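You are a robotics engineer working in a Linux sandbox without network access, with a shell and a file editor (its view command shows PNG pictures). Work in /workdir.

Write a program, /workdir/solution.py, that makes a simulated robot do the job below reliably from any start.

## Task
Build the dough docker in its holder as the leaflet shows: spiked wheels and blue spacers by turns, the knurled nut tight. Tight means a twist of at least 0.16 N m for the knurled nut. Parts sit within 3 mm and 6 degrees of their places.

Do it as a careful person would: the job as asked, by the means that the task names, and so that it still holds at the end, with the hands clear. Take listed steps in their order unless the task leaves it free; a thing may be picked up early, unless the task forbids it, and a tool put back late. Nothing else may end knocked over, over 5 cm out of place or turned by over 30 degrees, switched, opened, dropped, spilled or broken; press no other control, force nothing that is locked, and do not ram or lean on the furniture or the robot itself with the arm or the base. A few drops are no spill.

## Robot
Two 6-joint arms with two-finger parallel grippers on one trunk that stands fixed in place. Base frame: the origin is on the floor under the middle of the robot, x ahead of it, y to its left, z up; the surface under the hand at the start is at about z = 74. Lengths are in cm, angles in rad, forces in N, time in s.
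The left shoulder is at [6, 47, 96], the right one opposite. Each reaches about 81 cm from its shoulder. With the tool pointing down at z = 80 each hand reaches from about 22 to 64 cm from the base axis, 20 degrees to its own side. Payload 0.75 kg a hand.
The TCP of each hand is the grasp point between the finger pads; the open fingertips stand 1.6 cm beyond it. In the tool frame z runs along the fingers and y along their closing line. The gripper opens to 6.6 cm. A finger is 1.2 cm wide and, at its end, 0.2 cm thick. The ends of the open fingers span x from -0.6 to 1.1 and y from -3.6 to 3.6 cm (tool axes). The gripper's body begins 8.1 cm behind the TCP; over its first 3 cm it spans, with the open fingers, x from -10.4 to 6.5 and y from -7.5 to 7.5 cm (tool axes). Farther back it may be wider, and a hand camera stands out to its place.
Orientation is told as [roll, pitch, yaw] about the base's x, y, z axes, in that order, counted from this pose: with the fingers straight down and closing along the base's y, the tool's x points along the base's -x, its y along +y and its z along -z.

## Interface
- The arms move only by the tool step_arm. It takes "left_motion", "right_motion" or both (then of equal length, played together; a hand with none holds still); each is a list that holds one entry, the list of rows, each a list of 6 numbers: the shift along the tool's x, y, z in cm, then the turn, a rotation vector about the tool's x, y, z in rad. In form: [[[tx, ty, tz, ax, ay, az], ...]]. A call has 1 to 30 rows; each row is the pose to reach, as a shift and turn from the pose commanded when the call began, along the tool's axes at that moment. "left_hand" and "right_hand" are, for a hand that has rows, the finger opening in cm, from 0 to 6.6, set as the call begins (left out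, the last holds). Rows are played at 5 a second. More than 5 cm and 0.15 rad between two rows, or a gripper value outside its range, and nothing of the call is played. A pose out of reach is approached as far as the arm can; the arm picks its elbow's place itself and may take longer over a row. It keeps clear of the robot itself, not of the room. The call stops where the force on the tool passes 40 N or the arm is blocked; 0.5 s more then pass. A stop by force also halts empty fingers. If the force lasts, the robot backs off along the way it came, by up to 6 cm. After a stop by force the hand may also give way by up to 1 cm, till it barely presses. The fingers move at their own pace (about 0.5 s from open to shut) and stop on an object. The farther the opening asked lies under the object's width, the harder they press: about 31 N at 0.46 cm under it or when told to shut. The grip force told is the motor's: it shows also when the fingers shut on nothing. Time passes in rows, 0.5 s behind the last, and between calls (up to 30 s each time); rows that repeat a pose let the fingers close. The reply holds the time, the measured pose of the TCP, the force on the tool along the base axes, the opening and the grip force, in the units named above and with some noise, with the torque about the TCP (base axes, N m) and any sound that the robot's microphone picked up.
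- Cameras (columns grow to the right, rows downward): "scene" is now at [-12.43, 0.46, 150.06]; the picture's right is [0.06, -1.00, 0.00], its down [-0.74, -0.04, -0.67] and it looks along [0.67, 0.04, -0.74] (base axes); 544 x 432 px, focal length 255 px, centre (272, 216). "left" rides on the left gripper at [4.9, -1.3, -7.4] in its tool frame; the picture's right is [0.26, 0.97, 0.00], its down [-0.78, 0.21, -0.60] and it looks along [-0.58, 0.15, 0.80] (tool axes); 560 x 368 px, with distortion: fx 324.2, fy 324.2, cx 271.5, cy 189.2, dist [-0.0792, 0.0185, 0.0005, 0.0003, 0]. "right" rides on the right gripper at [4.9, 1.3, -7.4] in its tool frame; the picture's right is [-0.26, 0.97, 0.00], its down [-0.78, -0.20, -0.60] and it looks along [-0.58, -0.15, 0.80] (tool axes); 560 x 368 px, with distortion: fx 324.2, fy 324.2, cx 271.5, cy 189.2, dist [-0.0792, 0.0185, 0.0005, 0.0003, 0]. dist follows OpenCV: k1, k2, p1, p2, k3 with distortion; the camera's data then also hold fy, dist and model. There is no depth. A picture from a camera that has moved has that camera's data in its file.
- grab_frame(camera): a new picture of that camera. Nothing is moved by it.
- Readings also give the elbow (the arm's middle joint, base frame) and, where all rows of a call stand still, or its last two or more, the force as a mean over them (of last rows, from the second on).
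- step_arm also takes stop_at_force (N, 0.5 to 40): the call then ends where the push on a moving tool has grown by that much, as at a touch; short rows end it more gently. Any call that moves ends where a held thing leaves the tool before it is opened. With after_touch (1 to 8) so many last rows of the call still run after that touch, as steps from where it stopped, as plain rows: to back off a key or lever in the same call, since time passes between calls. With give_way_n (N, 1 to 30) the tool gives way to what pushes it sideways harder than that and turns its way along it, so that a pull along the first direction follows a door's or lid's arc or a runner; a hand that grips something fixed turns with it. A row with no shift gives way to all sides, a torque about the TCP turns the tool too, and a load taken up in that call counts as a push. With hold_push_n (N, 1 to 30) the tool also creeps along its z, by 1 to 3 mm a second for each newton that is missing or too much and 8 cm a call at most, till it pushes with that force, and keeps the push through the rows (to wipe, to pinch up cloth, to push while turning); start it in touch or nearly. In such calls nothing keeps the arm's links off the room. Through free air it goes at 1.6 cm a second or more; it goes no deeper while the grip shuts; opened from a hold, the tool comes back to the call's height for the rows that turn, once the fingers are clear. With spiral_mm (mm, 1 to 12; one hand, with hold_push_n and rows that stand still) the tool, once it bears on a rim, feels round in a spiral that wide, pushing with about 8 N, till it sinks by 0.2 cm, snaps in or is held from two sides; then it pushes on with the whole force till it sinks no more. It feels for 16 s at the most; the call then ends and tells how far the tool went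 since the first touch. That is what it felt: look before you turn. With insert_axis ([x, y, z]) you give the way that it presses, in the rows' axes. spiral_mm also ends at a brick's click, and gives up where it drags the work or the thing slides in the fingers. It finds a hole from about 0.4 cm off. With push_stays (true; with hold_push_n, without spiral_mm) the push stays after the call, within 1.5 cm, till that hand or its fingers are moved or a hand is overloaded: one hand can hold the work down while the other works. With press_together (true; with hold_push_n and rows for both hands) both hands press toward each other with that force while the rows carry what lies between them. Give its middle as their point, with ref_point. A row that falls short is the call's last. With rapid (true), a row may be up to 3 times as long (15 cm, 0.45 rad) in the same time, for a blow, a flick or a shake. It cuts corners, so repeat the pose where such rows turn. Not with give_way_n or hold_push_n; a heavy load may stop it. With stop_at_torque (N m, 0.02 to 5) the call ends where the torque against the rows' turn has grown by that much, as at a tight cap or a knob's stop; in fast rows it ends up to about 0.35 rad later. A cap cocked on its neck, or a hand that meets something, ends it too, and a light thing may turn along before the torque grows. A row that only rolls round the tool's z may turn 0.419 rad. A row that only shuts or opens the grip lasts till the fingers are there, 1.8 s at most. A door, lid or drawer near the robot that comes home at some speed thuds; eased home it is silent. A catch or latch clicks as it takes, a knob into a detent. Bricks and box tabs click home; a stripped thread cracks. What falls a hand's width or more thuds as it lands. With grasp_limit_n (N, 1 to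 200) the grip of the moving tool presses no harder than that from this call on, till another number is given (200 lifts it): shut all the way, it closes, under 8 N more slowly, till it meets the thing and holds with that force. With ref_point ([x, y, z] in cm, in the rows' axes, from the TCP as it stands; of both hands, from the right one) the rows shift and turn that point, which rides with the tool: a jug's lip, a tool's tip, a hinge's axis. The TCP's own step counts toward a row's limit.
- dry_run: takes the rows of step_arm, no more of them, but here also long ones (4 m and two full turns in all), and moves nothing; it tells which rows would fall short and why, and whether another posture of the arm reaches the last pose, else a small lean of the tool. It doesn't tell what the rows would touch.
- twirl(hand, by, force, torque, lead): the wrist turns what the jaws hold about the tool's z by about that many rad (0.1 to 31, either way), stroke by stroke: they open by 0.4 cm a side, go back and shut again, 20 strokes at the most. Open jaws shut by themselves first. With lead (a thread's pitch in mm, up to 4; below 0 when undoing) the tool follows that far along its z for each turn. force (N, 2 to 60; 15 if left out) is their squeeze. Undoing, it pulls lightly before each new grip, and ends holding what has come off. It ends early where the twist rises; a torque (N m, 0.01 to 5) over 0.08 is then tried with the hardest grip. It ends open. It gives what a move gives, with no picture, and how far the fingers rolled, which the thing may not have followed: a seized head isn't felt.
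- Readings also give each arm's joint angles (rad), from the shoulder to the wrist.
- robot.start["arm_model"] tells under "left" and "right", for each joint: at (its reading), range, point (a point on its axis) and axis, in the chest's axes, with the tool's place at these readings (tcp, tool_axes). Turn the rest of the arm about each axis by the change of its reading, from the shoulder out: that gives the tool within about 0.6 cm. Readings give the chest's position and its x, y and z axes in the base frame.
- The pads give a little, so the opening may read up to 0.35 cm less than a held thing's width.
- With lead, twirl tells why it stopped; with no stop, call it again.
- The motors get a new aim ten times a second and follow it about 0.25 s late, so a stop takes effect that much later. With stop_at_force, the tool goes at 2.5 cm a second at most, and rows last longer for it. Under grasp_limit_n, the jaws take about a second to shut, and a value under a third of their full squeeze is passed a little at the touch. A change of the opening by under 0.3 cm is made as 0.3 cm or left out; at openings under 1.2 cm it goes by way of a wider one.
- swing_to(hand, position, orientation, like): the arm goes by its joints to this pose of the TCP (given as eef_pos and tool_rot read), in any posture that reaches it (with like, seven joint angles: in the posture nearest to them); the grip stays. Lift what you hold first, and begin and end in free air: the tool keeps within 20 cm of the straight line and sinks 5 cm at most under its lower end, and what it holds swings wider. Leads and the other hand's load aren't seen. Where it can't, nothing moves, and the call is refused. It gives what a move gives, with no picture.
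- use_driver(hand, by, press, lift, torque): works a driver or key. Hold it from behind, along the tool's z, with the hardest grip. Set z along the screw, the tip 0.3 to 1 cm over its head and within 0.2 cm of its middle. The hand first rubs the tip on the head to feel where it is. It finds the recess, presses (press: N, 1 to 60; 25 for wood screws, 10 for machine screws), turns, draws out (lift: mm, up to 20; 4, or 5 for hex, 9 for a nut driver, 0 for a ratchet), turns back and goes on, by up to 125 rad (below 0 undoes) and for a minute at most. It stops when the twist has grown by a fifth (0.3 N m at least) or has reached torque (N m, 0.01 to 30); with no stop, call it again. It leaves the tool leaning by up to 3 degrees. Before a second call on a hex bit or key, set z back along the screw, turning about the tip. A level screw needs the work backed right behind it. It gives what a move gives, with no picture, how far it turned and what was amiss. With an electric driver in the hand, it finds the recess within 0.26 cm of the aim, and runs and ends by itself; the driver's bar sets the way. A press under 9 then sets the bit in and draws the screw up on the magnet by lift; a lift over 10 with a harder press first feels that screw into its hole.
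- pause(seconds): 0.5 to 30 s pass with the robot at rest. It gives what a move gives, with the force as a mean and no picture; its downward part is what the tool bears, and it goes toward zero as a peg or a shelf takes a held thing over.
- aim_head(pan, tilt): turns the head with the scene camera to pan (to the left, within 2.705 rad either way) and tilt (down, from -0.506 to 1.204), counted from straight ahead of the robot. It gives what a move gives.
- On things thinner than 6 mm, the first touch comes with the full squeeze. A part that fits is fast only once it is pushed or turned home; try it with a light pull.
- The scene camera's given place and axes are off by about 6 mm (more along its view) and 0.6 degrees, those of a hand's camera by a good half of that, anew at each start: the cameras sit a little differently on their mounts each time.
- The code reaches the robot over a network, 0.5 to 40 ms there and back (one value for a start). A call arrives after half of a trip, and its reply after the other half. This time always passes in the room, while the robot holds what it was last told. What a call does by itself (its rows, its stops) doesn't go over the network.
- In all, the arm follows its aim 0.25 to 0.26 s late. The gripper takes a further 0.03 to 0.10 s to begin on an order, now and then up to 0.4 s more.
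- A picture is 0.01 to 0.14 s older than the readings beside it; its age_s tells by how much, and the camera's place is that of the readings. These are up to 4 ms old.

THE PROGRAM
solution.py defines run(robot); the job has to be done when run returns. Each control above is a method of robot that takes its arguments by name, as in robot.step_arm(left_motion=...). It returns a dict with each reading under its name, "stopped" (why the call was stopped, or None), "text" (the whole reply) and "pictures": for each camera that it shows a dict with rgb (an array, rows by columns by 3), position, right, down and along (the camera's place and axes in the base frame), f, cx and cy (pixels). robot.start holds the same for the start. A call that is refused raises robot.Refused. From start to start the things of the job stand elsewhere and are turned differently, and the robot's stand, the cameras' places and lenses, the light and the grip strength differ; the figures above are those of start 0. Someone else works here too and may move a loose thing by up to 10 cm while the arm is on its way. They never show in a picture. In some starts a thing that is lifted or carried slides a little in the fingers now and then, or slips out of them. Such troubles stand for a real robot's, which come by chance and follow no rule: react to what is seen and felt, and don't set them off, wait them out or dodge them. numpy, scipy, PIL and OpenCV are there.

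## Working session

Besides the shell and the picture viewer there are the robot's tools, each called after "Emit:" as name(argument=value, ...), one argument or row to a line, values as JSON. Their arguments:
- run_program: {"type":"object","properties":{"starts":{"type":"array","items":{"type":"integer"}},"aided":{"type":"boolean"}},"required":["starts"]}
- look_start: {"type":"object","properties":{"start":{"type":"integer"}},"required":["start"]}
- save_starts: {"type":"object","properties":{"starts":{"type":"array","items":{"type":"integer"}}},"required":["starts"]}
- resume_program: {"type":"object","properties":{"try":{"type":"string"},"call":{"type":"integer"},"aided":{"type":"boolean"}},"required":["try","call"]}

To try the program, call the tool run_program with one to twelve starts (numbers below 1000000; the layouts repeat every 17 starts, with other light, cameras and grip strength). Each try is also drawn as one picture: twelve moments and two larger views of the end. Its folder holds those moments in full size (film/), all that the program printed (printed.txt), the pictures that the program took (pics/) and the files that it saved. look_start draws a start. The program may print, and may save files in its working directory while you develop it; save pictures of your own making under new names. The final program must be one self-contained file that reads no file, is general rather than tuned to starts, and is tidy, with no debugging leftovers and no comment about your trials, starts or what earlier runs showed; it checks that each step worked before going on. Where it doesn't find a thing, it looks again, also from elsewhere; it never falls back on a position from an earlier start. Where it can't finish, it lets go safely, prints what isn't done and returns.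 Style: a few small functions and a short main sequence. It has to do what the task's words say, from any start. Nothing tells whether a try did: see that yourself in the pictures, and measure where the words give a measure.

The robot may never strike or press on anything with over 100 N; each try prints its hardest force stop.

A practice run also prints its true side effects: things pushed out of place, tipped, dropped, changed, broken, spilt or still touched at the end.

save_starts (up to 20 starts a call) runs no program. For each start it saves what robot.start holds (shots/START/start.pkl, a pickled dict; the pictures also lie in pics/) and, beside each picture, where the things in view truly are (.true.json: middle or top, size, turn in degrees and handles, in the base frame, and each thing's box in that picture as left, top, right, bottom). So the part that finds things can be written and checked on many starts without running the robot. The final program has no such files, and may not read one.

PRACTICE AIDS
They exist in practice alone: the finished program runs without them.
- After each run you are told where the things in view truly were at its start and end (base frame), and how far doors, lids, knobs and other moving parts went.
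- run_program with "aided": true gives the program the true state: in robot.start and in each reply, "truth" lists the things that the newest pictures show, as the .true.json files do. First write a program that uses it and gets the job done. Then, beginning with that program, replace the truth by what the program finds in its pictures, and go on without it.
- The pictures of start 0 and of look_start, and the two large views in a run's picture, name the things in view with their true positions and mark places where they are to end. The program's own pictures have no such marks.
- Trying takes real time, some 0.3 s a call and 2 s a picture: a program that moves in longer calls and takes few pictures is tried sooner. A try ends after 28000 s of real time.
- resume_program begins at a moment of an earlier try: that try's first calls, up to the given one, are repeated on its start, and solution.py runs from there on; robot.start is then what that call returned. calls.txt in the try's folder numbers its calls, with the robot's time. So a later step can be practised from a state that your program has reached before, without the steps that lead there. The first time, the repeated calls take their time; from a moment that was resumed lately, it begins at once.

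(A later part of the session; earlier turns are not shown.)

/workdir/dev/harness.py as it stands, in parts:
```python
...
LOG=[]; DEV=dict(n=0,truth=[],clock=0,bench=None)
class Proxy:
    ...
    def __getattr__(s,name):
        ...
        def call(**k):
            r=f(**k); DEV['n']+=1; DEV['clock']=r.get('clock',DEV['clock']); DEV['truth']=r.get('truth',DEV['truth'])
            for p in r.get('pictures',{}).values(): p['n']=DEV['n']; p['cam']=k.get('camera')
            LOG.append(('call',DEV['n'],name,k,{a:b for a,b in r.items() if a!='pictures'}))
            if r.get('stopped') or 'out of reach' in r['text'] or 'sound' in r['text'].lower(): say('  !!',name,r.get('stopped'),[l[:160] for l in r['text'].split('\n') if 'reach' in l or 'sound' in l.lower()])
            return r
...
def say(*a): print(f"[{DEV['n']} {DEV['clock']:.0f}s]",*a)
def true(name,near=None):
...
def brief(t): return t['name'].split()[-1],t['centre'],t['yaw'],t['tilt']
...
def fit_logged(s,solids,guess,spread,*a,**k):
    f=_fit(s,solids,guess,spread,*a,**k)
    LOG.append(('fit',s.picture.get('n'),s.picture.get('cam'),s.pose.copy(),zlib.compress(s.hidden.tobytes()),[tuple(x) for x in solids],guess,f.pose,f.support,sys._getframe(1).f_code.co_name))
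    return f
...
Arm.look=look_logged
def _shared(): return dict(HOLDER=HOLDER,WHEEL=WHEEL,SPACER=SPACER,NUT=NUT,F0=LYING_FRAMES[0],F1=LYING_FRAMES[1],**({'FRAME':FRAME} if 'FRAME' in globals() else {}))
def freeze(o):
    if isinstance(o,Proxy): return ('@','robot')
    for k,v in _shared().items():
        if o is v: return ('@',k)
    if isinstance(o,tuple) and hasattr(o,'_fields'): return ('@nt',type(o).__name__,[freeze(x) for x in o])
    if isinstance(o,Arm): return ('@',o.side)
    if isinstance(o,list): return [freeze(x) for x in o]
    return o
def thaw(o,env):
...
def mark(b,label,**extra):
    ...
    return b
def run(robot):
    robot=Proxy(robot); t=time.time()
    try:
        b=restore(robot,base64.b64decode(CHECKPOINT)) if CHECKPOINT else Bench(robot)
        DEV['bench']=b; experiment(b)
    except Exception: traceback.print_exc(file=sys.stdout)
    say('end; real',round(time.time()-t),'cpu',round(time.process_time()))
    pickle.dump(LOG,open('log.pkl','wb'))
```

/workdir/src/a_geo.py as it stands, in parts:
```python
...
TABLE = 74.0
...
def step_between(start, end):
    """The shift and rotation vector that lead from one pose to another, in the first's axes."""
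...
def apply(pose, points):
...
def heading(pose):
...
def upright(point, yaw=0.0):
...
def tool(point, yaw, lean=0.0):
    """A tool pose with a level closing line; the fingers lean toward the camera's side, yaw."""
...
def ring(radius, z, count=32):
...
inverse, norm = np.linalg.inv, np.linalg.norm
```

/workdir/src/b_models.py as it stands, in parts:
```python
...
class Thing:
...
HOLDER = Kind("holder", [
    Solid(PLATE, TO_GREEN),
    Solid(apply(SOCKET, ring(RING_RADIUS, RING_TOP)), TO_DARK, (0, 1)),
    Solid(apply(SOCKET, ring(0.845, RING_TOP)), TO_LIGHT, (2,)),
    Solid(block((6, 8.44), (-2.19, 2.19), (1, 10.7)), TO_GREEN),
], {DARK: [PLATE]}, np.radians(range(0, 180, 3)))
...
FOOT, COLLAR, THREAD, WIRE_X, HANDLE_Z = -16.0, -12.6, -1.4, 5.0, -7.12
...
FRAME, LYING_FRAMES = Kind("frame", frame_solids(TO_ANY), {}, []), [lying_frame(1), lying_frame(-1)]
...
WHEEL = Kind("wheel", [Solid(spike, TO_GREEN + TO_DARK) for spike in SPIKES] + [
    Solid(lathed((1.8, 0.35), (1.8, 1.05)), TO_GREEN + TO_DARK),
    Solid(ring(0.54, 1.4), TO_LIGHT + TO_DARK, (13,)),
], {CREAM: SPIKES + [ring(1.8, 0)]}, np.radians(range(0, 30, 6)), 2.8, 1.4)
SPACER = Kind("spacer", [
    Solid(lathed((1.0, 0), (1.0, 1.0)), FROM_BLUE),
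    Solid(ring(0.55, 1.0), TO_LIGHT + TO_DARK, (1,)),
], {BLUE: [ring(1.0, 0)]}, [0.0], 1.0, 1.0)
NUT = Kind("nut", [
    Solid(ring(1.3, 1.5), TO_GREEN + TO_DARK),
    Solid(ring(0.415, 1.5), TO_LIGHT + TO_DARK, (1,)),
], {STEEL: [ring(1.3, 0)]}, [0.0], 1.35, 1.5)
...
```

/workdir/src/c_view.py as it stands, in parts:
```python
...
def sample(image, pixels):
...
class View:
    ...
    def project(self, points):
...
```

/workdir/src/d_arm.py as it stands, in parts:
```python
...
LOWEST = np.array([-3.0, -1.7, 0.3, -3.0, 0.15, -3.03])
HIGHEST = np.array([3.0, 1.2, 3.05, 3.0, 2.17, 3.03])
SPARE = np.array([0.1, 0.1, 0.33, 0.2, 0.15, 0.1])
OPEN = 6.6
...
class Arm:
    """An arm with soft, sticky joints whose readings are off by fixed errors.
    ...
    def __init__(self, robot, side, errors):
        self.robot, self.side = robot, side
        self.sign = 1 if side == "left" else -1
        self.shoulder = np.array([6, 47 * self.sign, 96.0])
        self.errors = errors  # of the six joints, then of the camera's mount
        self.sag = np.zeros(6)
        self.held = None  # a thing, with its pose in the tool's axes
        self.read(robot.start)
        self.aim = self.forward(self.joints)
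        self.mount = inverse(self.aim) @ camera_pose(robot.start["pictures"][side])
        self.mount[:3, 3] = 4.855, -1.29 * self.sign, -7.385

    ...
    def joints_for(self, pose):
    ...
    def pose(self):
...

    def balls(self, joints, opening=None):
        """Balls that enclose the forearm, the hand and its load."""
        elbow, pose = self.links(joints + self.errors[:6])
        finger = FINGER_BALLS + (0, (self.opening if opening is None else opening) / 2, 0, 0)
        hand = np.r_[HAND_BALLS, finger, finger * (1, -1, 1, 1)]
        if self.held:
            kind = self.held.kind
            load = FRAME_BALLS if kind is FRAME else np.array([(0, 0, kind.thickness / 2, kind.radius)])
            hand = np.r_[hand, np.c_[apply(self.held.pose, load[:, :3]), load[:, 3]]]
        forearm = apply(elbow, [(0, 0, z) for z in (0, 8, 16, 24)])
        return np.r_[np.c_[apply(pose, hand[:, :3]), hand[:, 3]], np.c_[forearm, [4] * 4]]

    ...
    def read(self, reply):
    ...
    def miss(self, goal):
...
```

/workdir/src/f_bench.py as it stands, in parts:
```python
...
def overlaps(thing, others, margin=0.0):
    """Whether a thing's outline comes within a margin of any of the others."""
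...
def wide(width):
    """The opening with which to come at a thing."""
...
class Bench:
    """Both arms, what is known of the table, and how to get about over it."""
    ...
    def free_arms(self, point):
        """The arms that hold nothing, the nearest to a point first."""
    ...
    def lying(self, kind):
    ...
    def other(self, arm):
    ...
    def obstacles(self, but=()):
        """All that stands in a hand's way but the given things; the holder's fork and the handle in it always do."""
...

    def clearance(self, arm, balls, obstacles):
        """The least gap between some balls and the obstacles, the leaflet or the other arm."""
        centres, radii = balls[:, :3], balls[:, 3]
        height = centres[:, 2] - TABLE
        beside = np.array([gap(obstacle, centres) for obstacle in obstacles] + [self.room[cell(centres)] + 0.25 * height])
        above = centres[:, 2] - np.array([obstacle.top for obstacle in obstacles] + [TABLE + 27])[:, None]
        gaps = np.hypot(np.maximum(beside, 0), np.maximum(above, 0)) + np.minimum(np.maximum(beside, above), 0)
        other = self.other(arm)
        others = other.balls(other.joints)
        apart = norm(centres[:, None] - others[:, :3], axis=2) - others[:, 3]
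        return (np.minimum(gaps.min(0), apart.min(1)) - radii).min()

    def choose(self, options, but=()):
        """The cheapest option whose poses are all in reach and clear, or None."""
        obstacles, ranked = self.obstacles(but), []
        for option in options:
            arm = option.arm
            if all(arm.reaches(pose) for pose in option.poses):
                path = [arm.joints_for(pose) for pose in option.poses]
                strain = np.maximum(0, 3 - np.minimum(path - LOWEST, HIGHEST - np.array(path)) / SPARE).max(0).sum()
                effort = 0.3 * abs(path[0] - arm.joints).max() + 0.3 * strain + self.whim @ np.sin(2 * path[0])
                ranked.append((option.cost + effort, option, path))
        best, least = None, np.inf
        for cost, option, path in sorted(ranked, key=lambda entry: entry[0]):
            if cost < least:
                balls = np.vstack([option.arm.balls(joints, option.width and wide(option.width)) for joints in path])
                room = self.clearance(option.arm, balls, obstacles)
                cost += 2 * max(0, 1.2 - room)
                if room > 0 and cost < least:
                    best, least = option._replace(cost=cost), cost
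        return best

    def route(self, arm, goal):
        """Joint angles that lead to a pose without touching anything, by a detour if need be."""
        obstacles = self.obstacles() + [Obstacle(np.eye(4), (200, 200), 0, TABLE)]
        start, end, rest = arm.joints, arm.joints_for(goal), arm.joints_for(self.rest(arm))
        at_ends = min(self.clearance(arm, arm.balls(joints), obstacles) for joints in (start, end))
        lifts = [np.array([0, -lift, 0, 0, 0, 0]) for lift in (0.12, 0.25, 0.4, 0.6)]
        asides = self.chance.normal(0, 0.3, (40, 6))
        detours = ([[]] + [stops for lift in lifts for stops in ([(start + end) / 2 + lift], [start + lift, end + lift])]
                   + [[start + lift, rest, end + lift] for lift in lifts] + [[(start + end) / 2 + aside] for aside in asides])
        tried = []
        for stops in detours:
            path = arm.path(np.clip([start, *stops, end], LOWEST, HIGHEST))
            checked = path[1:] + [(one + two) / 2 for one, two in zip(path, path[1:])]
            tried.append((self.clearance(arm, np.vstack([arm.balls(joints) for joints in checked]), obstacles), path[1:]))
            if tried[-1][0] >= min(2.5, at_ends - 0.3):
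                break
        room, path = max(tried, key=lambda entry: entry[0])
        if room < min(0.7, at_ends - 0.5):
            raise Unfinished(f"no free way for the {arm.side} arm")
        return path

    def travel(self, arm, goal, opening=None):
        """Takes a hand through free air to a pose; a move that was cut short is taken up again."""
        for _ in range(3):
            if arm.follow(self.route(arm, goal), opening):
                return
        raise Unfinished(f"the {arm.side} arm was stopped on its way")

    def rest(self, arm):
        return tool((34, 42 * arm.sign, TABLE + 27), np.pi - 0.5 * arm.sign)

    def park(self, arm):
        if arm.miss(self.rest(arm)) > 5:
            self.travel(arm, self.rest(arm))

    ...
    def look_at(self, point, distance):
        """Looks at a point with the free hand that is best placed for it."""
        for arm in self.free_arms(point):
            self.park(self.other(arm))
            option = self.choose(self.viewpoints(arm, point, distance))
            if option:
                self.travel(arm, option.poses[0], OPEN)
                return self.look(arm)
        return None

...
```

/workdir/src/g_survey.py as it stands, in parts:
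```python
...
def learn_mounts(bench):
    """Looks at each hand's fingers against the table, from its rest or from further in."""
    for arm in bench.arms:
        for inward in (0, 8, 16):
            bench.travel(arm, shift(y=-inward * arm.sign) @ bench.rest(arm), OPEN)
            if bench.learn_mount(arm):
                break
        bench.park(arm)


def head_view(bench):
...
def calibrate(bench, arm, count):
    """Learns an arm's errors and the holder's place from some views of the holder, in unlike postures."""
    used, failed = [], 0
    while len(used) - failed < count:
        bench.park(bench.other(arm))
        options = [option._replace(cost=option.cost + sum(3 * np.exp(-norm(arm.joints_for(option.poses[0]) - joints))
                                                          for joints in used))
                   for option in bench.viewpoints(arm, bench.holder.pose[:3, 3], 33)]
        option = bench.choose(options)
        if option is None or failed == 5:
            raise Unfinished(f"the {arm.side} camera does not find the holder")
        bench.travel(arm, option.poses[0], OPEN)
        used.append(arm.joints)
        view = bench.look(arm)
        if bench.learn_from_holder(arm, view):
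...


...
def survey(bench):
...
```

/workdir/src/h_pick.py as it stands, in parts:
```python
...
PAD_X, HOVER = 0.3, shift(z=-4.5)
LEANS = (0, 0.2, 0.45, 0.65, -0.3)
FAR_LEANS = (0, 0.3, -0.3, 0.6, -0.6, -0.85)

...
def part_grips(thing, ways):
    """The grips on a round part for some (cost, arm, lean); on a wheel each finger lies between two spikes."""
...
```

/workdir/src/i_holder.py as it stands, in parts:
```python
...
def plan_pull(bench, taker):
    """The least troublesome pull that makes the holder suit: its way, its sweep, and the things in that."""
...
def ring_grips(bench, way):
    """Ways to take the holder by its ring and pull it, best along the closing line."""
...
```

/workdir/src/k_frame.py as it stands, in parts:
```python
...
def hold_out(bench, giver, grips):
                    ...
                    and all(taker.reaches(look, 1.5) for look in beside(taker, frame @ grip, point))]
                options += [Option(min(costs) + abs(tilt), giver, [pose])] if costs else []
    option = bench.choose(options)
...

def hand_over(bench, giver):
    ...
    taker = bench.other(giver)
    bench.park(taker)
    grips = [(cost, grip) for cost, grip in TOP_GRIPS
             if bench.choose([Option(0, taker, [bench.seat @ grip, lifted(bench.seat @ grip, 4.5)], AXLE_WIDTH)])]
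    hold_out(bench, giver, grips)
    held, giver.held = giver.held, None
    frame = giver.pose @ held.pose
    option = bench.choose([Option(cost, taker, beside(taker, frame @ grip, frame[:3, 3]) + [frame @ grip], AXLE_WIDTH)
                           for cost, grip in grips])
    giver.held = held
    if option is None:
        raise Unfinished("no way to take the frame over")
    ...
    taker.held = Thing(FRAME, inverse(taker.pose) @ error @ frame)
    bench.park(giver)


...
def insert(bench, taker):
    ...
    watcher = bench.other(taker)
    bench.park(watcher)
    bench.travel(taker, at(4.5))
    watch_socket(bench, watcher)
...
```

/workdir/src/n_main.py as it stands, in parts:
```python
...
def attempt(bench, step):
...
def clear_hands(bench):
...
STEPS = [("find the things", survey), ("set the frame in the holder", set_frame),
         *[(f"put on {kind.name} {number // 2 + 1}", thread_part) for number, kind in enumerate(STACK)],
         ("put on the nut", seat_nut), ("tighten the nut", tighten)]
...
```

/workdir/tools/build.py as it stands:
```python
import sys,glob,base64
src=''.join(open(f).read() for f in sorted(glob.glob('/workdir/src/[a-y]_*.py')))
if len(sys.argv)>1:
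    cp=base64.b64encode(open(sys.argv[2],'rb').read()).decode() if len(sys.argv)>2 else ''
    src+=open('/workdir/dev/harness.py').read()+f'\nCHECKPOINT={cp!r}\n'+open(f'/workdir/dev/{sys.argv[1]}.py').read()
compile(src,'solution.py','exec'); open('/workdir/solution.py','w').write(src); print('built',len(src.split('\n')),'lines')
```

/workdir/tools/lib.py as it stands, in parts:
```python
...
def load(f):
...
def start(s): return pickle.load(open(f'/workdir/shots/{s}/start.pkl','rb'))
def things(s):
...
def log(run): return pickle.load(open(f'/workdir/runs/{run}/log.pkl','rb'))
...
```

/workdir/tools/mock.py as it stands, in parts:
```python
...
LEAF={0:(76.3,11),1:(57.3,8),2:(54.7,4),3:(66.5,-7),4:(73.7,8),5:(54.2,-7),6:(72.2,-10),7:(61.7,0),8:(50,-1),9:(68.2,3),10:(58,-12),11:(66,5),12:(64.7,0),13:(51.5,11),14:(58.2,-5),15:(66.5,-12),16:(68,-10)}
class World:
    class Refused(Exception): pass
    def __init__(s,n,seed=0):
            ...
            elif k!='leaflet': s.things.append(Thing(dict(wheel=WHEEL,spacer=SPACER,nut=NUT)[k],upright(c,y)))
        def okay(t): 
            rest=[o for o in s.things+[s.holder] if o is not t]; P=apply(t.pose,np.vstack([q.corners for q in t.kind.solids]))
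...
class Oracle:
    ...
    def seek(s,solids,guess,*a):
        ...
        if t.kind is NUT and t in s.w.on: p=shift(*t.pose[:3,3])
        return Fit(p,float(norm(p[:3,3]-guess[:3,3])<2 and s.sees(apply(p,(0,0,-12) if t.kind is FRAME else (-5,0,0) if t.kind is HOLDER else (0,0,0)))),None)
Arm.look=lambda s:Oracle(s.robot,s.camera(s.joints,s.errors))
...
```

```bash
cd /workdir && python3 - <<'E'
import re,glob
def sub(f,a,b,n=1):
    s=open(f).read(); assert s.count(a)>=1,(f,a); open(f,'w').write(s.replace(a,b) if n==0 else s.replace(a,b,n))
f='src/f_bench.py'
sub(f,'''    def clearance(self, arm, balls, obstacles):
        """The least gap between some balls and the obstacles, the leaflet or the other arm."""''','''    def clearance(self, balls, obstacles, others):
        """The least gap between some balls and the obstacles, the leaflet or the other arm's balls."""''')
sub(f,'''        other = self.other(arm)
        others = other.balls(other.joints)
        apart''','''        apart''')
sub(f,'''        """The cheapest option whose poses are all in reach and clear, or None."""''','''        """The cheapest option whose poses are all in reach and clear once an empty other hand is parked, or None."""''')
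sub(f,'''                room = self.clearance(option.arm, balls, obstacles)
''','''                other = self.other(option.arm)
                others = other.balls(other.joints if other.held else other.joints_for(other.rest), bare=other.held in but)
                room = self.clearance(balls, obstacles, others)
''')
sub(f,'''        start, end, rest = arm.joints, arm.joints_for(goal), arm.joints_for(self.rest(arm))
        at_ends = min(self.clearance(arm, arm.balls(joints), obstacles) for joints in (start, end))
''','''        start, end, rest = arm.joints, arm.joints_for(goal), arm.joints_for(arm.rest)
        others = self.other(arm).balls(self.other(arm).joints)
        at_ends = min(self.clearance(arm.balls(joints), obstacles, others) for joints in (start, end))
''')
sub(f,'self.clearance(arm, np.vstack([arm.balls(joints) for joints in checked]), obstacles)','self.clearance(np.vstack([arm.balls(joints) for joints in checked]), obstacles, others)')
sub(f,'''        """Takes a hand through free air to a pose; a move that was cut short is taken up again."""
''','''        """Takes a hand through free air to a pose, first parking the other if it is empty."""
        if goal is not arm.rest and not self.other(arm).held:
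            self.park(self.other(arm))
''')
sub(f,'''    def rest(self, arm):
        return tool((34, 42 * arm.sign, TABLE + 27), np.pi - 0.5 * arm.sign)

''','')
sub(f,'''        if arm.miss(self.rest(arm)) > 5:
            self.travel(arm, self.rest(arm))''','''        if arm.miss(arm.rest) > 5:
            self.travel(arm, arm.rest)''')
sub(f,'''        for arm in self.free_arms(point):
            self.park(self.other(arm))
''','''        for arm in self.free_arms(point):
''')
f='src/d_arm.py'
sub(f,'''        self.errors = errors ''','''        self.rest = tool((34, 42 * self.sign, TABLE + 27), np.pi - 0.5 * self.sign)
        self.errors = errors ''')
sub(f,'''    def balls(self, joints, opening=None):
        """Balls that enclose the forearm, the hand and its load."""''','''    def balls(self, joints, opening=None, bare=False):
        """Balls that enclose the forearm, the hand and, unless bare, its load."""''')
sub(f,'        if self.held:\n            kind','        if self.held and not bare:\n            kind')
f='src/g_survey.py'
sub(f,'bench.rest(arm)','arm.rest')
sub(f,'''        bench.park(bench.other(arm))
''','')
sub(f,'''                break
        bench.park(arm)
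''','''                break
''')
sub('src/h_pick.py','        bench.park(bench.other(arm))\n','')
sub('src/i_holder.py','    bench.park(bench.other(arm))\n','')
sub('src/l_thread.py','    bench.park(bench.other(arm))\n','')
sub('src/m_nut.py','    bench.park(bench.other(arm))\n','')
f='src/k_frame.py'
sub(f,'    bench.park(taker)\n','')
sub(f,'    bench.park(watcher)\n','')
sub(f,'    bench.park(giver)\n','')
sub(f,'''    held, giver.held = giver.held, None
    frame = giver.pose @ held.pose
''','''    frame = giver.pose @ giver.held.pose
''')
sub(f,'''for cost, grip in grips])
    giver.held = held
''','''for cost, grip in grips], but=[giver.held])
''')
E
cat > tools/dbg.py <<'E'
src=open('/workdir/tools/mock.py').read().split("if __name__")[0]; exec(src)
def setup(n,seed=0):
    w=World(n,seed); b=Bench(w); survey(b); return w,b
def why(b,options,but):
    rows=[]
    for o in options:
        a=o.arm; J=np.array([a.joints_for(p) for p in o.poses]); m=np.minimum(J-LOWEST,HIGHEST-J)/SPARE
        B=np.vstack([a.balls(j,o.width and wide(o.width)) for j in J]); ob=b.other(a); ob=ob.balls(ob.joints_for(ob.rest))
        cs=[b.clearance(B,[x],ob) for x in b.obstacles(but)]; x=b.obstacles(but)[int(np.argmin(cs))]
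        if m.min()>0: rows.append((min(m.min()-1,min(cs)),a.side,round(o.cost,2),'spare',m.min().round(2),'joint',m.min(0).argmin(),'room',round(min(cs),2),x.pose[:2,3],x.top,'z',o.poses[1][:3,2]*10))
    for r in sorted(rows,key=lambda r:-r[0])[:8]: print(*r[1:])
E
cat > /tmp/d1.py <<'E'
exec(open('/workdir/tools/dbg.py').read())
for n in (6,15):
    w,b=setup(n); way,sweep,bl=plan_pull(b,b.left); print(n,way,[(t.kind.name,t.pose[:2,3]) for t in bl]); b.things=[t for t in b.things if t not in bl]
    way=way/np.ceil(norm(way)/10); why(b,ring_grips(b,way),[b.holder])
    o=b.choose(ring_grips(b,way),[b.holder])
    if o: print(apply(inverse(o.poses[0]@o.arm.mount),apply(b.holder.pose,(-5,0,0))),o.poses[0][:3,2],o.arm.joints_for(o.poses[0]))
w,b=setup(13); t=b.lying(NUT)[0]; print(t.pose[:2,3]); why(b,part_grips(t,[(0,a,l) for a in b.arms for l in FAR_LEANS]),[t])
E
python3 /tmp/d1.py
```

```text
6 [-20.   4.   0.] [('spacer', array([41.3,  3.1])), ('spacer', array([48.2, -9.3])), ('spacer', array([ 43. , -13.6]))]
left 2.17 spare 0.55 joint 1 room 3.05 [54.7 17.2] 75.4 z [ 3.8 -6.5 -6.6]
left 2.74 spare 0.42 joint 4 room 5.2 [54.7 17.2] 75.4 z [ 6.5 -3.8 -6.6]
left 2.85 spare 0.27 joint 1 room 5.9 [54.7 17.2] 75.4 z [ 7.3 -1.9 -6.6]
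15 [-12.  -2.   0.] [('spacer', array([ 30. , -21.9])), ('spacer', array([ 28.3, -15.9]))]
left 2.39 spare 1.2 joint 1 room 0.19 [ 40.7 -11.9] 84.9 z [ 6.5 -3.8 -6.6]
right 1.13 spare 0.96 joint 1 room -0.2 [ 40.7 -11.9] 84.9 z [ 0.8  2.9 -9.6]
right 1.13 spare 0.7 joint 1 room -0.15 [ 40.7 -11.9] 84.9 z [ 0.8  2.9 -9.6]
left 1.04 spare 0.64 joint 1 room 3.24 [43.2 11. ] 75.4 z [ 1.9 -7.3 -6.6]
right 2.27 spare 0.54 joint 1 room -0.18 [ 40.7 -11.9] 84.9 z [ 3.  -0.  -9.6]
left 1.3 spare 0.48 joint 1 room 2.42 [43.2 11. ] 75.4 z [ 2.8 -4.9 -8.3]
left 1.76 spare 0.45 joint 1 room 1.04 [ 40.7 -11.9] 84.9 z [ 4.  -4.  -8.3]
left 2.14 spare 0.28 joint 1 room -0.13 [ 40.7 -11.9] 84.9 z [ 4.9 -2.8 -8.3]
[-1.4 -9.  15.5] [ 0.7 -0.4 -0.7] [-1.   0.8  1.4  1.2  0.4 -1.5]
[27.3 -4.8]
right 0 spare 4.01 joint 2 room 2.77 [38.3  0.1] 75.0 z [-2.1  2.1 -9.6]
right 0 spare 3.76 joint 2 room 2.97 [38.3  0.1] 75.0 z [  0.   0. -10.]
right 0 spare 3.74 joint 2 room 3.49 [38.3  0.1] 75.0 z [  0.   0. -10.]
right 0 spare 3.73 joint 2 room 3.61 [-33.   0.] 84.0 z [  0.   0. -10.]
right 0 spare 3.73 joint 2 room 3.22 [38.3  0.1] 75.0 z [-2.6  1.5 -9.6]
right 0 spare 3.72 joint 2 room 2.88 [38.3  0.1] 75.0 z [-2.6  1.5 -9.6]
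right 0 spare 3.72 joint 2 room 3.38 [25.   2.9] 75.0 z [  0.   0. -10.]
right 0 spare 3.72 joint 2 room 2.76 [38.3  0.1] 75.0 z [ -0.  -0. -10.]
```

```bash
cd /workdir && python3 - <<'E'
exec(open('/workdir/tools/lib.py').read())
for r in ('012_start2','013_start8','013_start5','012_start9'):
    T={}
    for e in log(r):
        if e[0]=='call':
            for t in e[4].get('truth',[]): T.setdefault((t['name'],tuple(np.round(t['centre'][:2]).astype(int))),t['centre'])
    print(r,[(k[0],v[:2]) for k,v in T.items() if 'nut' in k[0] or 'spacer' in k[0]])
for j in start(0)['arm_model']['left']['joints'] if 'joints' in start(0)['arm_model']['left'] else [start(0)['arm_model']['left']]: print(j)
E
grep -rn "nut" runs/01[01]_start13/printed.txt | head -3; grep -rln "nut" runs/01[01]_start13/pics/*.json | head -3
```

```text
012_start2 [('wheel spacer', [28.5, 18.0]), ('wheel spacer', [26.4, 10.2]), ('wheel spacer', [24.6, -0.4]), ('wheel spacer', [23.5, 4.6]), ('knurled nut', [18.8, -4.6])]
013_start8 [('wheel spacer', [34.1, -14.0]), ('wheel spacer', [30.1, -8.5]), ('wheel spacer', [31.6, -1.2]), ('wheel spacer', [25.3, -10.6]), ('knurled nut', [21.6, -30.7])]
013_start5 [('wheel spacer', [36.8, 5.7]), ('wheel spacer', [27.8, -10.3]), ('wheel spacer', [37.3, -14.1]), ('knurled nut', [36.4, -1.4]), ('wheel spacer', [21.2, 7.3])]
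012_start9 [('wheel spacer', [27.9, 0.5]), ('wheel spacer', [30.4, 8.5]), ('wheel spacer', [34.1, 0.1]), ('wheel spacer', [44.5, -7.2]), ('knurled nut', [41.2, -16.8])]
{'at': [0.54419, -0.00471, 0.0, 1.59453, 0.0, 1.57376, 0.54262], 'range': [[-3.05433, 3.05433], [-1.81514, 1.22173], [0.0, 0.0], [0.03491, 3.10669], [-3.05433, 3.05433], [-1.8326, 2.19911], [-3.05433, 3.05433]], 'point': [[6.0, 47.0, -4.8], [6.0, 47.0, 0.0], [6.0, 47.0, 0.0], [10.97, 43.99, 30.03], [28.08, 33.64, 29.65], [36.63, 28.46, 29.46], [36.44, 28.58, 18.98]], 'axis': [[0.0, 0.0, -1.0], [0.5178, 0.8555, 0.0], [0.0, 0.0, 0.0], [0.5178, 0.8555, 0.0], [-0.8554, 0.5177, 0.0191], [0.5178, 0.8555, 0.0001], [0.0187, -0.0114, 0.9998]], 'slides': [False, False, False, False, False, False, False], 'tcp': [36.27, 28.69, 9.49], 'tool_axes': [[-0.9998, 0.0008, 0.018], [0.001, 0.9999, 0.0114], [-0.018, 0.0114, -0.9998]]}
```

Emit:
save_starts(
  starts=[23,30],
)

```text
shots/23: start.pkl, pics/000_scene.true.json, pics/000_right.true.json, pics/000_left.true.json
shots/30: start.pkl, pics/000_scene.true.json, pics/000_right.true.json, pics/000_left.true.json
```

```bash
cd /workdir && python3 - <<'E'
exec(open('/workdir/tools/lib.py').read())
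for s in (6,23,13,30): print(s,sorted((t['name'].split()[-1],t['centre'][:2],t['yaw']) for t in things(s)))
E
```

```text
6 [('frame', [60.1, -34.6], -102.0), ('holder', [59.5, -5.9], -100.0), ('nut', [39.3, -21.2], 120.0), ('spacer', [39.3, -14.3], -162.0), ('spacer', [41.3, 3.1], 60.0), ('spacer', [48.2, -9.3], -115.0), ('wheel', [37.5, 32.7], 141.0), ('wheel', [39.1, 17.2], -89.0), ('wheel', [50.1, 28.8], -74.0), ('wheel', [54.7, 17.2], 155.0), ('wheel', [67.6, 22.2], -90.0)]
23 [('frame', [60.1, -34.6], -102.0), ('holder', [59.5, -5.9], -100.0), ('nut', [39.3, -21.2], 120.0), ('spacer', [39.3, -14.3], -162.0), ('spacer', [41.3, 3.1], 60.0), ('spacer', [47.8, -1.7], -17.0), ('spacer', [48.2, -9.3], -115.0), ('wheel', [37.4, 32.7], 141.0), ('wheel', [39.1, 17.2], -89.0), ('wheel', [50.1, 28.8], -74.0), ('wheel', [54.7, 17.2], 155.0), ('wheel', [67.6, 22.3], -90.0)]
13 [('frame', [39.3, -29.7], -96.0), ('holder', [38.3, 0.1], 91.0), ('leaflet', [61.8, 11.0], -88.0), ('spacer', [25.0, 2.9], -176.0), ('spacer', [25.8, 12.4], 88.0), ('spacer', [29.4, -14.0], -58.0), ('wheel', [23.9, 31.8], 72.0), ('wheel', [28.3, 18.6], -91.0), ('wheel', [36.0, 17.7], -18.0), ('wheel', [40.7, 32.5], 88.0), ('wheel', [45.1, 20.0], -44.0)]
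30 [('frame', [39.3, -29.7], -96.0), ('holder', [38.3, 0.1], 91.0), ('leaflet', [61.8, 11.0], -88.0), ('spacer', [29.4, -14.0], -58.0), ('wheel', [23.9, 31.8], 72.0), ('wheel', [28.3, 18.6], -91.0), ('wheel', [36.0, 17.7], -18.0), ('wheel', [40.7, 32.5], 88.0), ('wheel', [45.1, 20.0], -44.0)]
```

```bash
cd /workdir && python3 - <<'E'
def sub(f,a,b,n=1):
    s=open(f).read(); assert s.count(a)>=1,(f,a); open(f,'w').write(s.replace(a,b) if n==0 else s.replace(a,b,n))
f='tools/mock.py'
sub(f,"        def okay(t): ","""        for k,p in EXTRA.get(n,[]):
            t=Thing(k,upright((*p,TABLE)))
            if not overlaps(t,s.things): s.things.append(t)
        def okay(t): """)
sub(f,"class World:","""EXTRA={2:[(SPACER,(28.5,18)),(SPACER,(26.4,10.2)),(SPACER,(24.6,-.4)),(SPACER,(23.5,4.6)),(NUT,(18.8,-4.6))],8:[(SPACER,p) for p in ((34.1,-14),(30.1,-8.5),(31.6,-1.2),(25.3,-10.6))]+[(NUT,(21.6,-30.7))],5:[(SPACER,(21.2,7.3))],6:[(SPACER,(47.8,-1.7))],13:[(NUT,(18.6,-7))]}
class World:""")
sub(f,"(-5,0,0) if t.kind is HOLDER","(-7.5,0,2) if t.kind is HOLDER")
f='src/d_arm.py'
sub(f,'HIGHEST = np.array([3.0, 1.2, ','HIGHEST = np.array([3.0, 1.215, ')
sub(f,'SPARE = np.array([0.1, 0.1, ','SPARE = np.array([0.1, 0.04, ')
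sub('src/h_pick.py','FAR_LEANS = (0, 0.3, -0.3, 0.6, -0.6, -0.85)','FAR_LEANS = (0, 0.3, -0.3, 0.6, -0.6, -0.75, -0.9)')
E
export OMP_NUM_THREADS=1 OPENBLAS_NUM_THREADS=1; (timeout 570 python3 tools/mock.py 7 0 1 2 3 4 5 14 15 > /tmp/m1.txt 2>&1 &  timeout 570 python3 tools/mock.py 6 8 9 10 11 12 13 16 > /tmp/m2.txt 2>&1; wait); cat /tmp/m1.txt /tmp/m2.txt | grep -v "^The dough" | cut -c1-330
```

```text
== 7/0 on 11 t 434 calls 247 pics 61 cpu 5 pulled 0 socket [44.8  6.6]->[44.8  6.6] yaw -94->-94 {}
== 0/0 on 11 t 472 calls 268 pics 65 cpu 18 pulled 13 socket [61.7 11.6]->[49.7 15.5] yaw -112->-78 {}
== 1/0 on 11 t 500 calls 283 pics 66 cpu 24 pulled 10 socket [ 40.2 -12. ]->[36.2 -3. ] yaw 100->92 {'moved wheel': 1}
== 2/0 on 11 t 437 calls 246 pics 61 cpu 6 pulled 0 socket [38.   8.5]->[38.   8.5] yaw -90->-90 {}
== 3/0 on 11 t 528 calls 301 pics 68 cpu 35 pulled 14 socket [51.8 -2.6]->[40.7  6.5] yaw -76->-57 {'moved spacer': 2, 'moved wheel': 1}
== 4/0 on 11 t 492 calls 279 pics 66 cpu 26 pulled 13 socket [58.4  9.4]->[45.4 11.4] yaw -104->-67 {'moved spacer': 1}
== 5/0 on 11 t 486 calls 270 pics 64 cpu 19 pulled 8 socket [46.7  1. ]->[44.7  9. ] yaw -94->-88 {'moved wheel': 1}
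== 14/0 on 11 t 526 calls 294 pics 67 cpu 22 pulled 16 socket [ 45.3 -16.7]->[35.3 -4.8] yaw 105->77 {'moved wheel': 2}
== 15/0 on 11 t 598 calls 344 pics 73 cpu 52 pulled 18 socket [53.4 -4.6]->[39.5 -4.5] yaw -150->-121 {'moved spacer': 4, 'moved wheel': 1, 'moved nut': 1}
== 6/0 on 11 t 578 calls 315 pics 70 cpu 38 pulled 19 socket [60.8  1.5]->[42.1  6.8] yaw -100->-54 {'moved spacer': 3}
== 8/0 on 11 t 495 calls 280 pics 65 cpu 26 pulled 8 socket [42.8 -2.8]->[36.8  3.2] yaw -93->-78 {'moved spacer': 2}
== 9/0 on 11 t 461 calls 259 pics 63 cpu 15 pulled 4 socket [43.9  3.5]->[41.9  7.5] yaw -2->-13 {}
== 10/0 on 11 t 510 calls 283 pics 66 cpu 21 pulled 13 socket [ 45.2 -16.8]->[36.1 -8.8] yaw 71->36 {'moved spacer': 1, 'HIT slab set_frame>hand_over>withdraw>slide': 3}
== 11/0 on 11 t 493 calls 279 pics 67 cpu 22 pulled 20 socket [54.1 -8. ]->[46.5 10.7] yaw 112->111 {}
== 12/0 on 11 t 535 calls 301 pics 68 cpu 38 pulled 12 socket [51.4  1. ]->[40.4  6. ] yaw -90->-63 {'moved wheel': 1, 'moved spacer': 2}
== 13/0 on 11 t 479 calls 271 pics 64 cpu 18 pulled 4 socket [38.4 -7.4]->[34.4 -5.4] yaw 91->79 {'moved wheel': 1}
== 16/0 on 11 t 532 calls 295 pics 67 cpu 30 pulled 11 socket [48.4 -2.9]->[40.5  5.1] yaw -77->-64 {'moved spacer': 1, 'moved wheel': 1}
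```

```bash
cd /workdir && python3 - <<'E'
def sub(f,a,b,n=1):
    s=open(f).read(); assert s.count(a)>=1,(f,a); open(f,'w').write(s.replace(a,b) if n==0 else s.replace(a,b,n))
sub('src/k_frame.py','giver, [pose])] if costs','giver, [pose, pose @ HOVER])] if costs')
f='dev/harness.py'
sub(f,'''    if isinstance(o,Arm): return ('@',o.side)
''','''    if isinstance(o,Arm): return ('@',o.side)
    if isinstance(o,Thing): return ('@nt','Thing',[freeze(o.kind),o.pose])
''')
sub(f,"DEV['clock']=r.get('clock',DEV['clock']);","DEV['clock']=r.get('clock',DEV['clock']); DEV['reply']=r;")
sub(f,"def run(robot):","""import functools
def trace(name,after=None,before=None,cls=None):
    f=getattr(cls,name) if cls else globals()[name]
    @functools.wraps(f)
    def g(*a,**k):
        if before: say(name,*before(*a,**k))
        r=f(*a,**k)
        if after:
            try: say(' ',name,*after(r,*a,**k))
            except Exception as e: say(' ',name,'trace error',repr(e))
        return r
    setattr(cls,name,g) if cls else globals().__setitem__(name,g)
def tr(name,near=None):
    T=true(name,near)
    if near is not None and len(near)>2: T.sort(key=lambda t:norm(np.array(t['centre'])-near))
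    return brief(T[0])[1:] if T else None
def force(arm): return DEV['reply'].get(arm.side+'_contact_force')
def hp(b): return b.holder.pose[:2,3],round(np.degrees(heading(b.holder.pose)),1),'true',tr('holder')
def sup(k=1):
    best={}
    for e in LOG[::-1]:
        if e[0]=='look': break
        if e[0]=='fit': best[len(e[5])]=max(best.get(len(e[5]),0),round(float(e[8]),2))
    return best
def lean(p): return round(float(np.arccos(-p[2,2])*np.sign(p[2,0])),2)
def traces():
    trace('calibrate',lambda r,b,a,n:(a.side,*hp(b)))
    trace('locate_holder',lambda r,b:hp(b))
    trace('learn_from_holder',lambda r,b,a,v:(r,sup()),cls=Bench)
    trace('search',lambda r,b:(r,dict(Counter(t.kind.name for t in b.things))))
    trace('measure',lambda r,b,a,t:(a.side,'lean',lean(a.pose),r.kind.name,r.pose[:3,3],'moved',round(norm(r.pose[:2,3]-t.pose[:2,3]),1),'true',tr(r.kind.name,r.pose[:2,3])))
    trace('shut_on',lambda r,a,w,**k:(w,a.opening,DEV['reply'][a.side+'_gripper_force']))
    trace('land',lambda r,a,g:(round(r,2),(a.pose-g)[:3,3],force(a)),cls=Arm)
    trace('put_down',lambda r,b,*a:(b.things[-1].pose[:2,3],))
    trace('plan_pull',lambda r,b,t:(r[0],[(x.kind.name,x.pose[:2,3]) for x in r[2]]))
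    trace('pull',lambda r,b,w:hp(b),lambda b,w:(w,*hp(b)))
    trace('hand_over',lambda r,b,g:(lean(b.other(g).pose),apply(b.other(g).pose@b.other(g).held.pose,(9.1,0,-8)),tr('frame')))
    trace('find_tip',lambda r,v,g,h:(r[0],'off',r[0]-g,'score',round(float(r[1]),2)))
    trace('sight_frame',lambda r,b,w,g:(sup(),'foot',apply(inverse(b.seat)@r,(0,0,FOOT))-(0,0,FOOT),'guess',apply(inverse(b.seat)@g,(0,0,FOOT))-(0,0,FOOT),'rot',step_between(b.seat,r)[3:]*57.3,tr('frame')))
    trace('bring_over',lambda r,b,a:(a.side,lean(a.pose),sup(),a.held.pose[:3,3],tr(a.held.kind.name,(a.pose@a.held.pose)[:3,3]),tr('frame')))
    trace('tops_stack',lambda r,b,v,k,h:(r,round(float(np.mean(sample(v.colour,v.project(apply(b.seat,ring(0.8,h)))[None])[0,:,2]>0.4)),2),tr(k.name,apply(b.seat,(0,0,h-.6)))))
    trace('sight_nut',lambda r,b,a,g,h:(sup(),r,tr('nut'),tr('frame')))
    trace('twist_home',lambda r,a,run:(r,run,[e[4][a.side+'_torque'][2] for e in LOG[-26:] if e[0]=='call' and len(e[3].get(a.side+'_motion',[[]])[0])==2]))
    trace('roll',lambda r,a,x,*o,**k:(r,a.twist,a.pose[:3,3],force(a)),cls=Arm)
    _sink=Arm.sink
    def sink(a,g):
        r=_sink(a,g)
        if sys._getframe(1).f_code.co_name!='land': say('    sink',round(r,2),(a.pose-g)[:3,3],force(a),tr('frame') if a.held and a.held.kind is FRAME else '')
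        return r
    Arm.sink=sink
    _pr=print
    def pr(*a,**k):
        if a and a[0]=='Setback:':
            e=a[1]; say('SETBACK',e,'@','>'.join(f.name for f in traceback.extract_tb(e.__traceback__) if f.name!='g')); DEV['setbacks']=DEV.get('setbacks',0)+1
            if DEV['setbacks']>=DEV.get('limit',5): raise KeyError('too many setbacks')
        else: _pr(*a,**k)
    globals()['print']=pr
def steps(b,first=None,last=99):
    for k,(name,step) in list(enumerate(STEPS))[DEV.get('step',0) if first is None else first:last+1]:
        attempt(b,step); mark(b,name,step=k+1)
    clear_hands(b)
def run(robot):
    traces()""")
sub(f,"    traces()\n    robot=Proxy","    traces(); robot=Proxy")
sub(f,"def _shared(): return dict(HOLDER=HOLDER,WHEEL=WHEEL,SPACER=SPACER,NUT=NUT,F0=LYING_FRAMES[0],F1=LYING_FRAMES[1],**({'FRAME':FRAME} if 'FRAME' in globals() else {}))","def _shared(): return dict(HOLDER=HOLDER,WHEEL=WHEEL,SPACER=SPACER,NUT=NUT,F0=LYING_FRAMES[0],F1=LYING_FRAMES[1],FRAME=FRAME)")
sub(f,"sys._getframe(1).f_code.co_name))","next(n for n in (sys._getframe(k).f_code.co_name for k in (1,2,3,4)) if n not in ('seek','<listcomp>'))))")
E
cat > dev/f1.py <<'E'
def experiment(b): DEV['limit']=3; steps(b,last=1)
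E
cat > dev/all.py <<'E'
def experiment(b): steps(b)
E
python3 tools/build.py f1
```

```text
built 1636 lines
```

Emit:
run_program(
  starts=[6,10],
  aided=true,
)

```text
start 6: the program ran to its end; ended at 304 s after 146 calls; force stops 0; side effects: none; picture: runs/030_start6/film.png
truly, at the start (base frame, cm): docker holder middle [59.5, -5.9, 79.4], turned -100.0 degrees; docker frame middle [60.1, -34.6, 75.3], turned -102.0 degrees; spiked wheel middle [39.1, 17.2, 74.7], turned -89.0 degrees; wheel spacer middle [41.3, 3.1, 74.5], turned 60.0 degrees; spiked wheel middle [37.5, 32.7, 74.7], turned 141.0 degrees; spiked wheel middle [54.7, 17.2, 74.7], turned 155.0 degrees; wheel spacer middle [48.2, -9.3, 74.5], turned -115.0 degrees; spiked wheel middle [50.1, 28.8, 74.7], turned -74.0 degrees; wheel spacer middle [39.3, -14.3, 74.5], turned -162.0 degrees; spiked wheel middle [67.6, 22.2, 74.7], turned -90.0 degrees; knurled nut middle [39.3, -21.2, 74.7], turned 120.0 degrees
truly, at the end (base frame, cm): docker holder middle [45.7, 0.1, 79.4], turned -46.0 degrees; docker frame middle [45.2, 0.9, 83.1], turned -50.0 degrees; spiked wheel middle [39.1, 17.2, 74.7], turned -89.0 degrees; wheel spacer middle [33.2, 12.7, 74.5], turned -5.0 degrees; spiked wheel middle [37.5, 32.7, 74.7], turned 141.0 degrees; wheel spacer middle [32.7, -5.2, 74.5], turned 11.0 degrees; spiked wheel middle [54.7, 17.2, 74.7], turned 155.0 degrees; wheel spacer middle [51.2, -23.0, 74.5], turned -116.0 degrees; spiked wheel middle [50.1, 28.8, 74.7], turned -74.0 degrees; knurled nut middle [39.3, -21.2, 74.7], turned 120.0 degrees
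s]   land -0.47 [ 0.04  0.07 -0.47] [2.4, -2.7, 1.7]
[121 256s]   shut_on 1.0 0.92 32.7
[123 259s]   hand_over 0.12 [32.38  6.69 94.59] ([32.7, 6.6, 94.4], -167.0, 2)
[130 278s]   sight_frame {4: 0.84, 8: 0.68} foot [-0.44  0.12  3.09] guess [ 0.08 -0.03  2.69] rot [1.96 1.33 4.79] ([47.5, -0.2, 85.2], -41.0, 2)
[133 281s]   sight_frame {4: 0.87, 8: 0.8} foot [-0.04 -0.18  2.41] guess [ 0.08 -0.2   2.37] rot [ 0.86 -0.17  2.57] ([47.3, -0.8, 84.7], -43.0, 1)
[137 286s]     sink 0.26 [0.06 0.02 0.26] [0.7, -2.0, 19.2] ([47.4, -0.8, 84.7], -45.0, 1)
[138 287s]     sink 0.17 [ 0.08 -0.01  0.17] [0.0, -1.2, 20.1] ([47.4, -0.8, 84.7], -44.0, 0)
[139 289s]   !! step_arm None ["left hand out of reach, approached as far as the arm can: row 1 (row 1: the arm can't take that pose from this posture; short by 0.0 cm and 0.07 rad)"]
[141 290s]   sight_frame {4: 0.9, 8: 0.75} foot [-0.93  0.46  1.36] guess [-0.  0.  0.] rot [ 2.29  2.7  -1.83] ([46.5, -0.5, 83.9], -47.0, 5)
[141 290s] SETBACK the frame does not sit in the holder @ attempt>set_frame>insert
[144 300s]   locate_holder [44.08  1.33] -46.1 true ([45.7, 0.1, 79.4], -46.0, 0)
[146 304s]   learn_from_holder True {12: 0.86}
[146 304s]   calibrate left [45.67  0.43] -45.7 true ([45.7, 0.1, 79.4], -46.0, 0)
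[146 304s]   search True {'wheel': 5, 'spacer': 4, 'nut': 1}
[146 304s] SETBACK the frame is not to be seen @ attempt>set_frame
Traceback (most recent call last):
  File "solution.py", line 1471, in attempt
    step(bench)
    ~~~~^^^^^^^
  File "solution.py", line 1301, in set_frame
    raise Unfinished("the frame is not to be seen")
<run_path>.Unfinished: the frame is not to be seen

During handling of the above exception, another exception occurred:

Traceback (most recent call last):
  File "solution.py", line 1629, in run
    DEV['bench']=b; experiment(b)
                    ~~~~~~~~~~^^^
  File "solution.py", line 1635, in experiment
    def experiment(b): DEV['limit']=3; steps(b,last=1)
                                       ~~~~~^^^^^^^^^^
  File "solution.py", line 1623, in steps
    attempt(b,step); mark(b,name,step=k+1)
    ~~~~~~~^^^^^^^^
  File "solution.py", line 1475, in attempt
    print("Setback:", trouble)
    ~~~~~^^^^^^^^^^^^^^^^^^^^^
  File "solution.py", line 1618, in pr
    if DEV['setbacks']>=DEV.get('limit',5): raise KeyError('too many setbacks')
                                            ^^^^^^^^^^^^^^^^^^^^^^^^^^^^^^^^^^^
KeyError: 'too many setbacks'
[146 304s] end; real 489 cpu 57

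start 10: the program ran to its end; ended at 280 s after 129 calls; force stops 1, the hardest at 40 N; side effects: dk frame is still touched; picture: runs/030_start10/film.png
truly, at the start (base frame, cm): docker holder middle [47.6, -9.7, 79.4], turned 71.0 degrees; docker frame middle [40.6, -38.4, 75.3], turned -90.0 degrees; spiked wheel middle [25.3, 13.8, 74.7], turned -105.0 degrees; spiked wheel middle [34.6, 23.4, 74.7], turned -113.0 degrees; wheel spacer middle [34.1, -9.5, 74.5], turned -86.0 degrees; spiked wheel middle [39.6, 12.9, 74.7], turned -141.0 degrees; wheel spacer middle [35.7, -21.2, 74.5], turned -123.0 degrees; spiked wheel middle [45.0, 26.6, 74.7], turned 120.0 degrees; spiked wheel middle [53.1, 13.0, 74.7], turned -168.0 degrees; knurled nut middle [24.2, -30.7, 74.7], turned -90.0 degrees
truly, at the end (base frame, cm): docker holder middle [41.3, -6.4, 79.4], turned 38.0 degrees; docker frame middle [43.4, -7.4, 84.8], turned 23.0 degrees; spiked wheel middle [25.3, 13.8, 74.7], turned -105.0 degrees; wheel spacer middle [23.7, -13.7, 74.5], turned -62.0 degrees; spiked wheel middle [34.6, 23.4, 74.7], turned -113.0 degrees; wheel spacer middle [30.0, -23.2, 74.5], turned -89.0 degrees; spiked wheel middle [39.6, 12.9, 74.7], turned -141.0 degrees; wheel spacer middle [35.7, -21.2, 74.5], turned -123.0 degrees; spiked wheel middle [45.0, 26.6, 74.7], turned 120.0 degrees; wheel spacer middle [26.8, -18.9, 74.5], turned 52.0 degrees; spiked wheel middle [53.1, 13.0, 74.7], turned -168.0 degrees; knurled nut middle [24.2, -30.7, 74.7], turned -90.0 degrees; leaflet middle [73.4, -11.8, 87.3], turned -77.0 degrees
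0.52 [28.9  16.57 94.19] ([29.3, 16.2, 93.4], 120.0, 3)
[105 209s] SETBACK no free way for the right arm @ attempt>set_frame>insert>travel>park>travel>route
[109 221s]   locate_holder [41.09 -6.2 ] 38.5 true ([41.3, -6.4, 79.4], 38.0, 0)
[111 226s]   learn_from_holder True {4: 0.94}
[111 226s]   calibrate right [41.44 -5.91] 39.2 true ([41.3, -6.4, 79.4], 38.0, 0)
[111 226s]   search True {'wheel': 5, 'spacer': 4, 'nut': 1}
[116 242s] SETBACK the frame is not to be seen at the socket @ attempt>set_frame>insert>sight_frame
[119 252s]   locate_holder [41.09 -6.2 ] 38.4 true ([41.3, -6.4, 79.4], 38.0, 0)
[121 259s]   learn_from_holder False {4: 1.0}
[123 265s]   learn_from_holder True {4: 0.85}
[123 265s]   calibrate right [41.56 -5.97] 39.1 true ([41.3, -6.4, 79.4], 38.0, 0)
[123 265s]   search True {'wheel': 5, 'spacer': 4, 'nut': 1}
[129 280s] SETBACK the frame is not to be seen at the socket @ attempt>set_frame>insert>sight_frame
Traceback (most recent call last):
  File "solution.py", line 1471, in attempt
    step(bench)
    ~~~~^^^^^^^
  File "solution.py", line 1307, in set_frame
    insert(bench, bench.other(giver))
    ~~~~~~^^^^^^^^^^^^^^^^^^^^^^^^^^^
  File "solution.py", line 1280, in insert
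    taker.held.pose = inverse(taker.pose) @ sight_frame(bench, watcher, taker.pose @ taker.held.pose)
                                            ~~~~~~~~~~~^^^^^^^^^^^^^^^^^^^^^^^^^^^^^^^^^^^^^^^^^^^^^^
  File "solution.py", line 1570, in g
    r=f(*a,**k)
  File "solution.py", line 1265, in sight_frame
    raise Unfinished("the frame is not to be seen at the socket")
<run_path>.Unfinished: the frame is not to be seen at the socket

During handling of the above exception, another exception occurred:

Traceback (most recent call last):
  File "solution.py", line 1629, in run
    DEV['bench']=b; experiment(b)
                    ~~~~~~~~~~^^^
  File "solution.py", line 1635, in experiment
    def experiment(b): DEV['limit']=3; steps(b,last=1)
                                       ~~~~~^^^^^^^^^^
  File "solution.py", line 1623, in steps
    attempt(b,step); mark(b,name,step=k+1)
    ~~~~~~~^^^^^^^^
  File "solution.py", line 1475, in attempt
    print("Setback:", trouble)
    ~~~~~^^^^^^^^^^^^^^^^^^^^^
  File "solution.py", line 1618, in pr
    if DEV['setbacks']>=DEV.get('limit',5): raise KeyError('too many setbacks')
                                            ^^^^^^^^^^^^^^^^^^^^^^^^^^^^^^^^^^^
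KeyError: 'too many setbacks'
[129 280s] end; real 464 cpu 47
```

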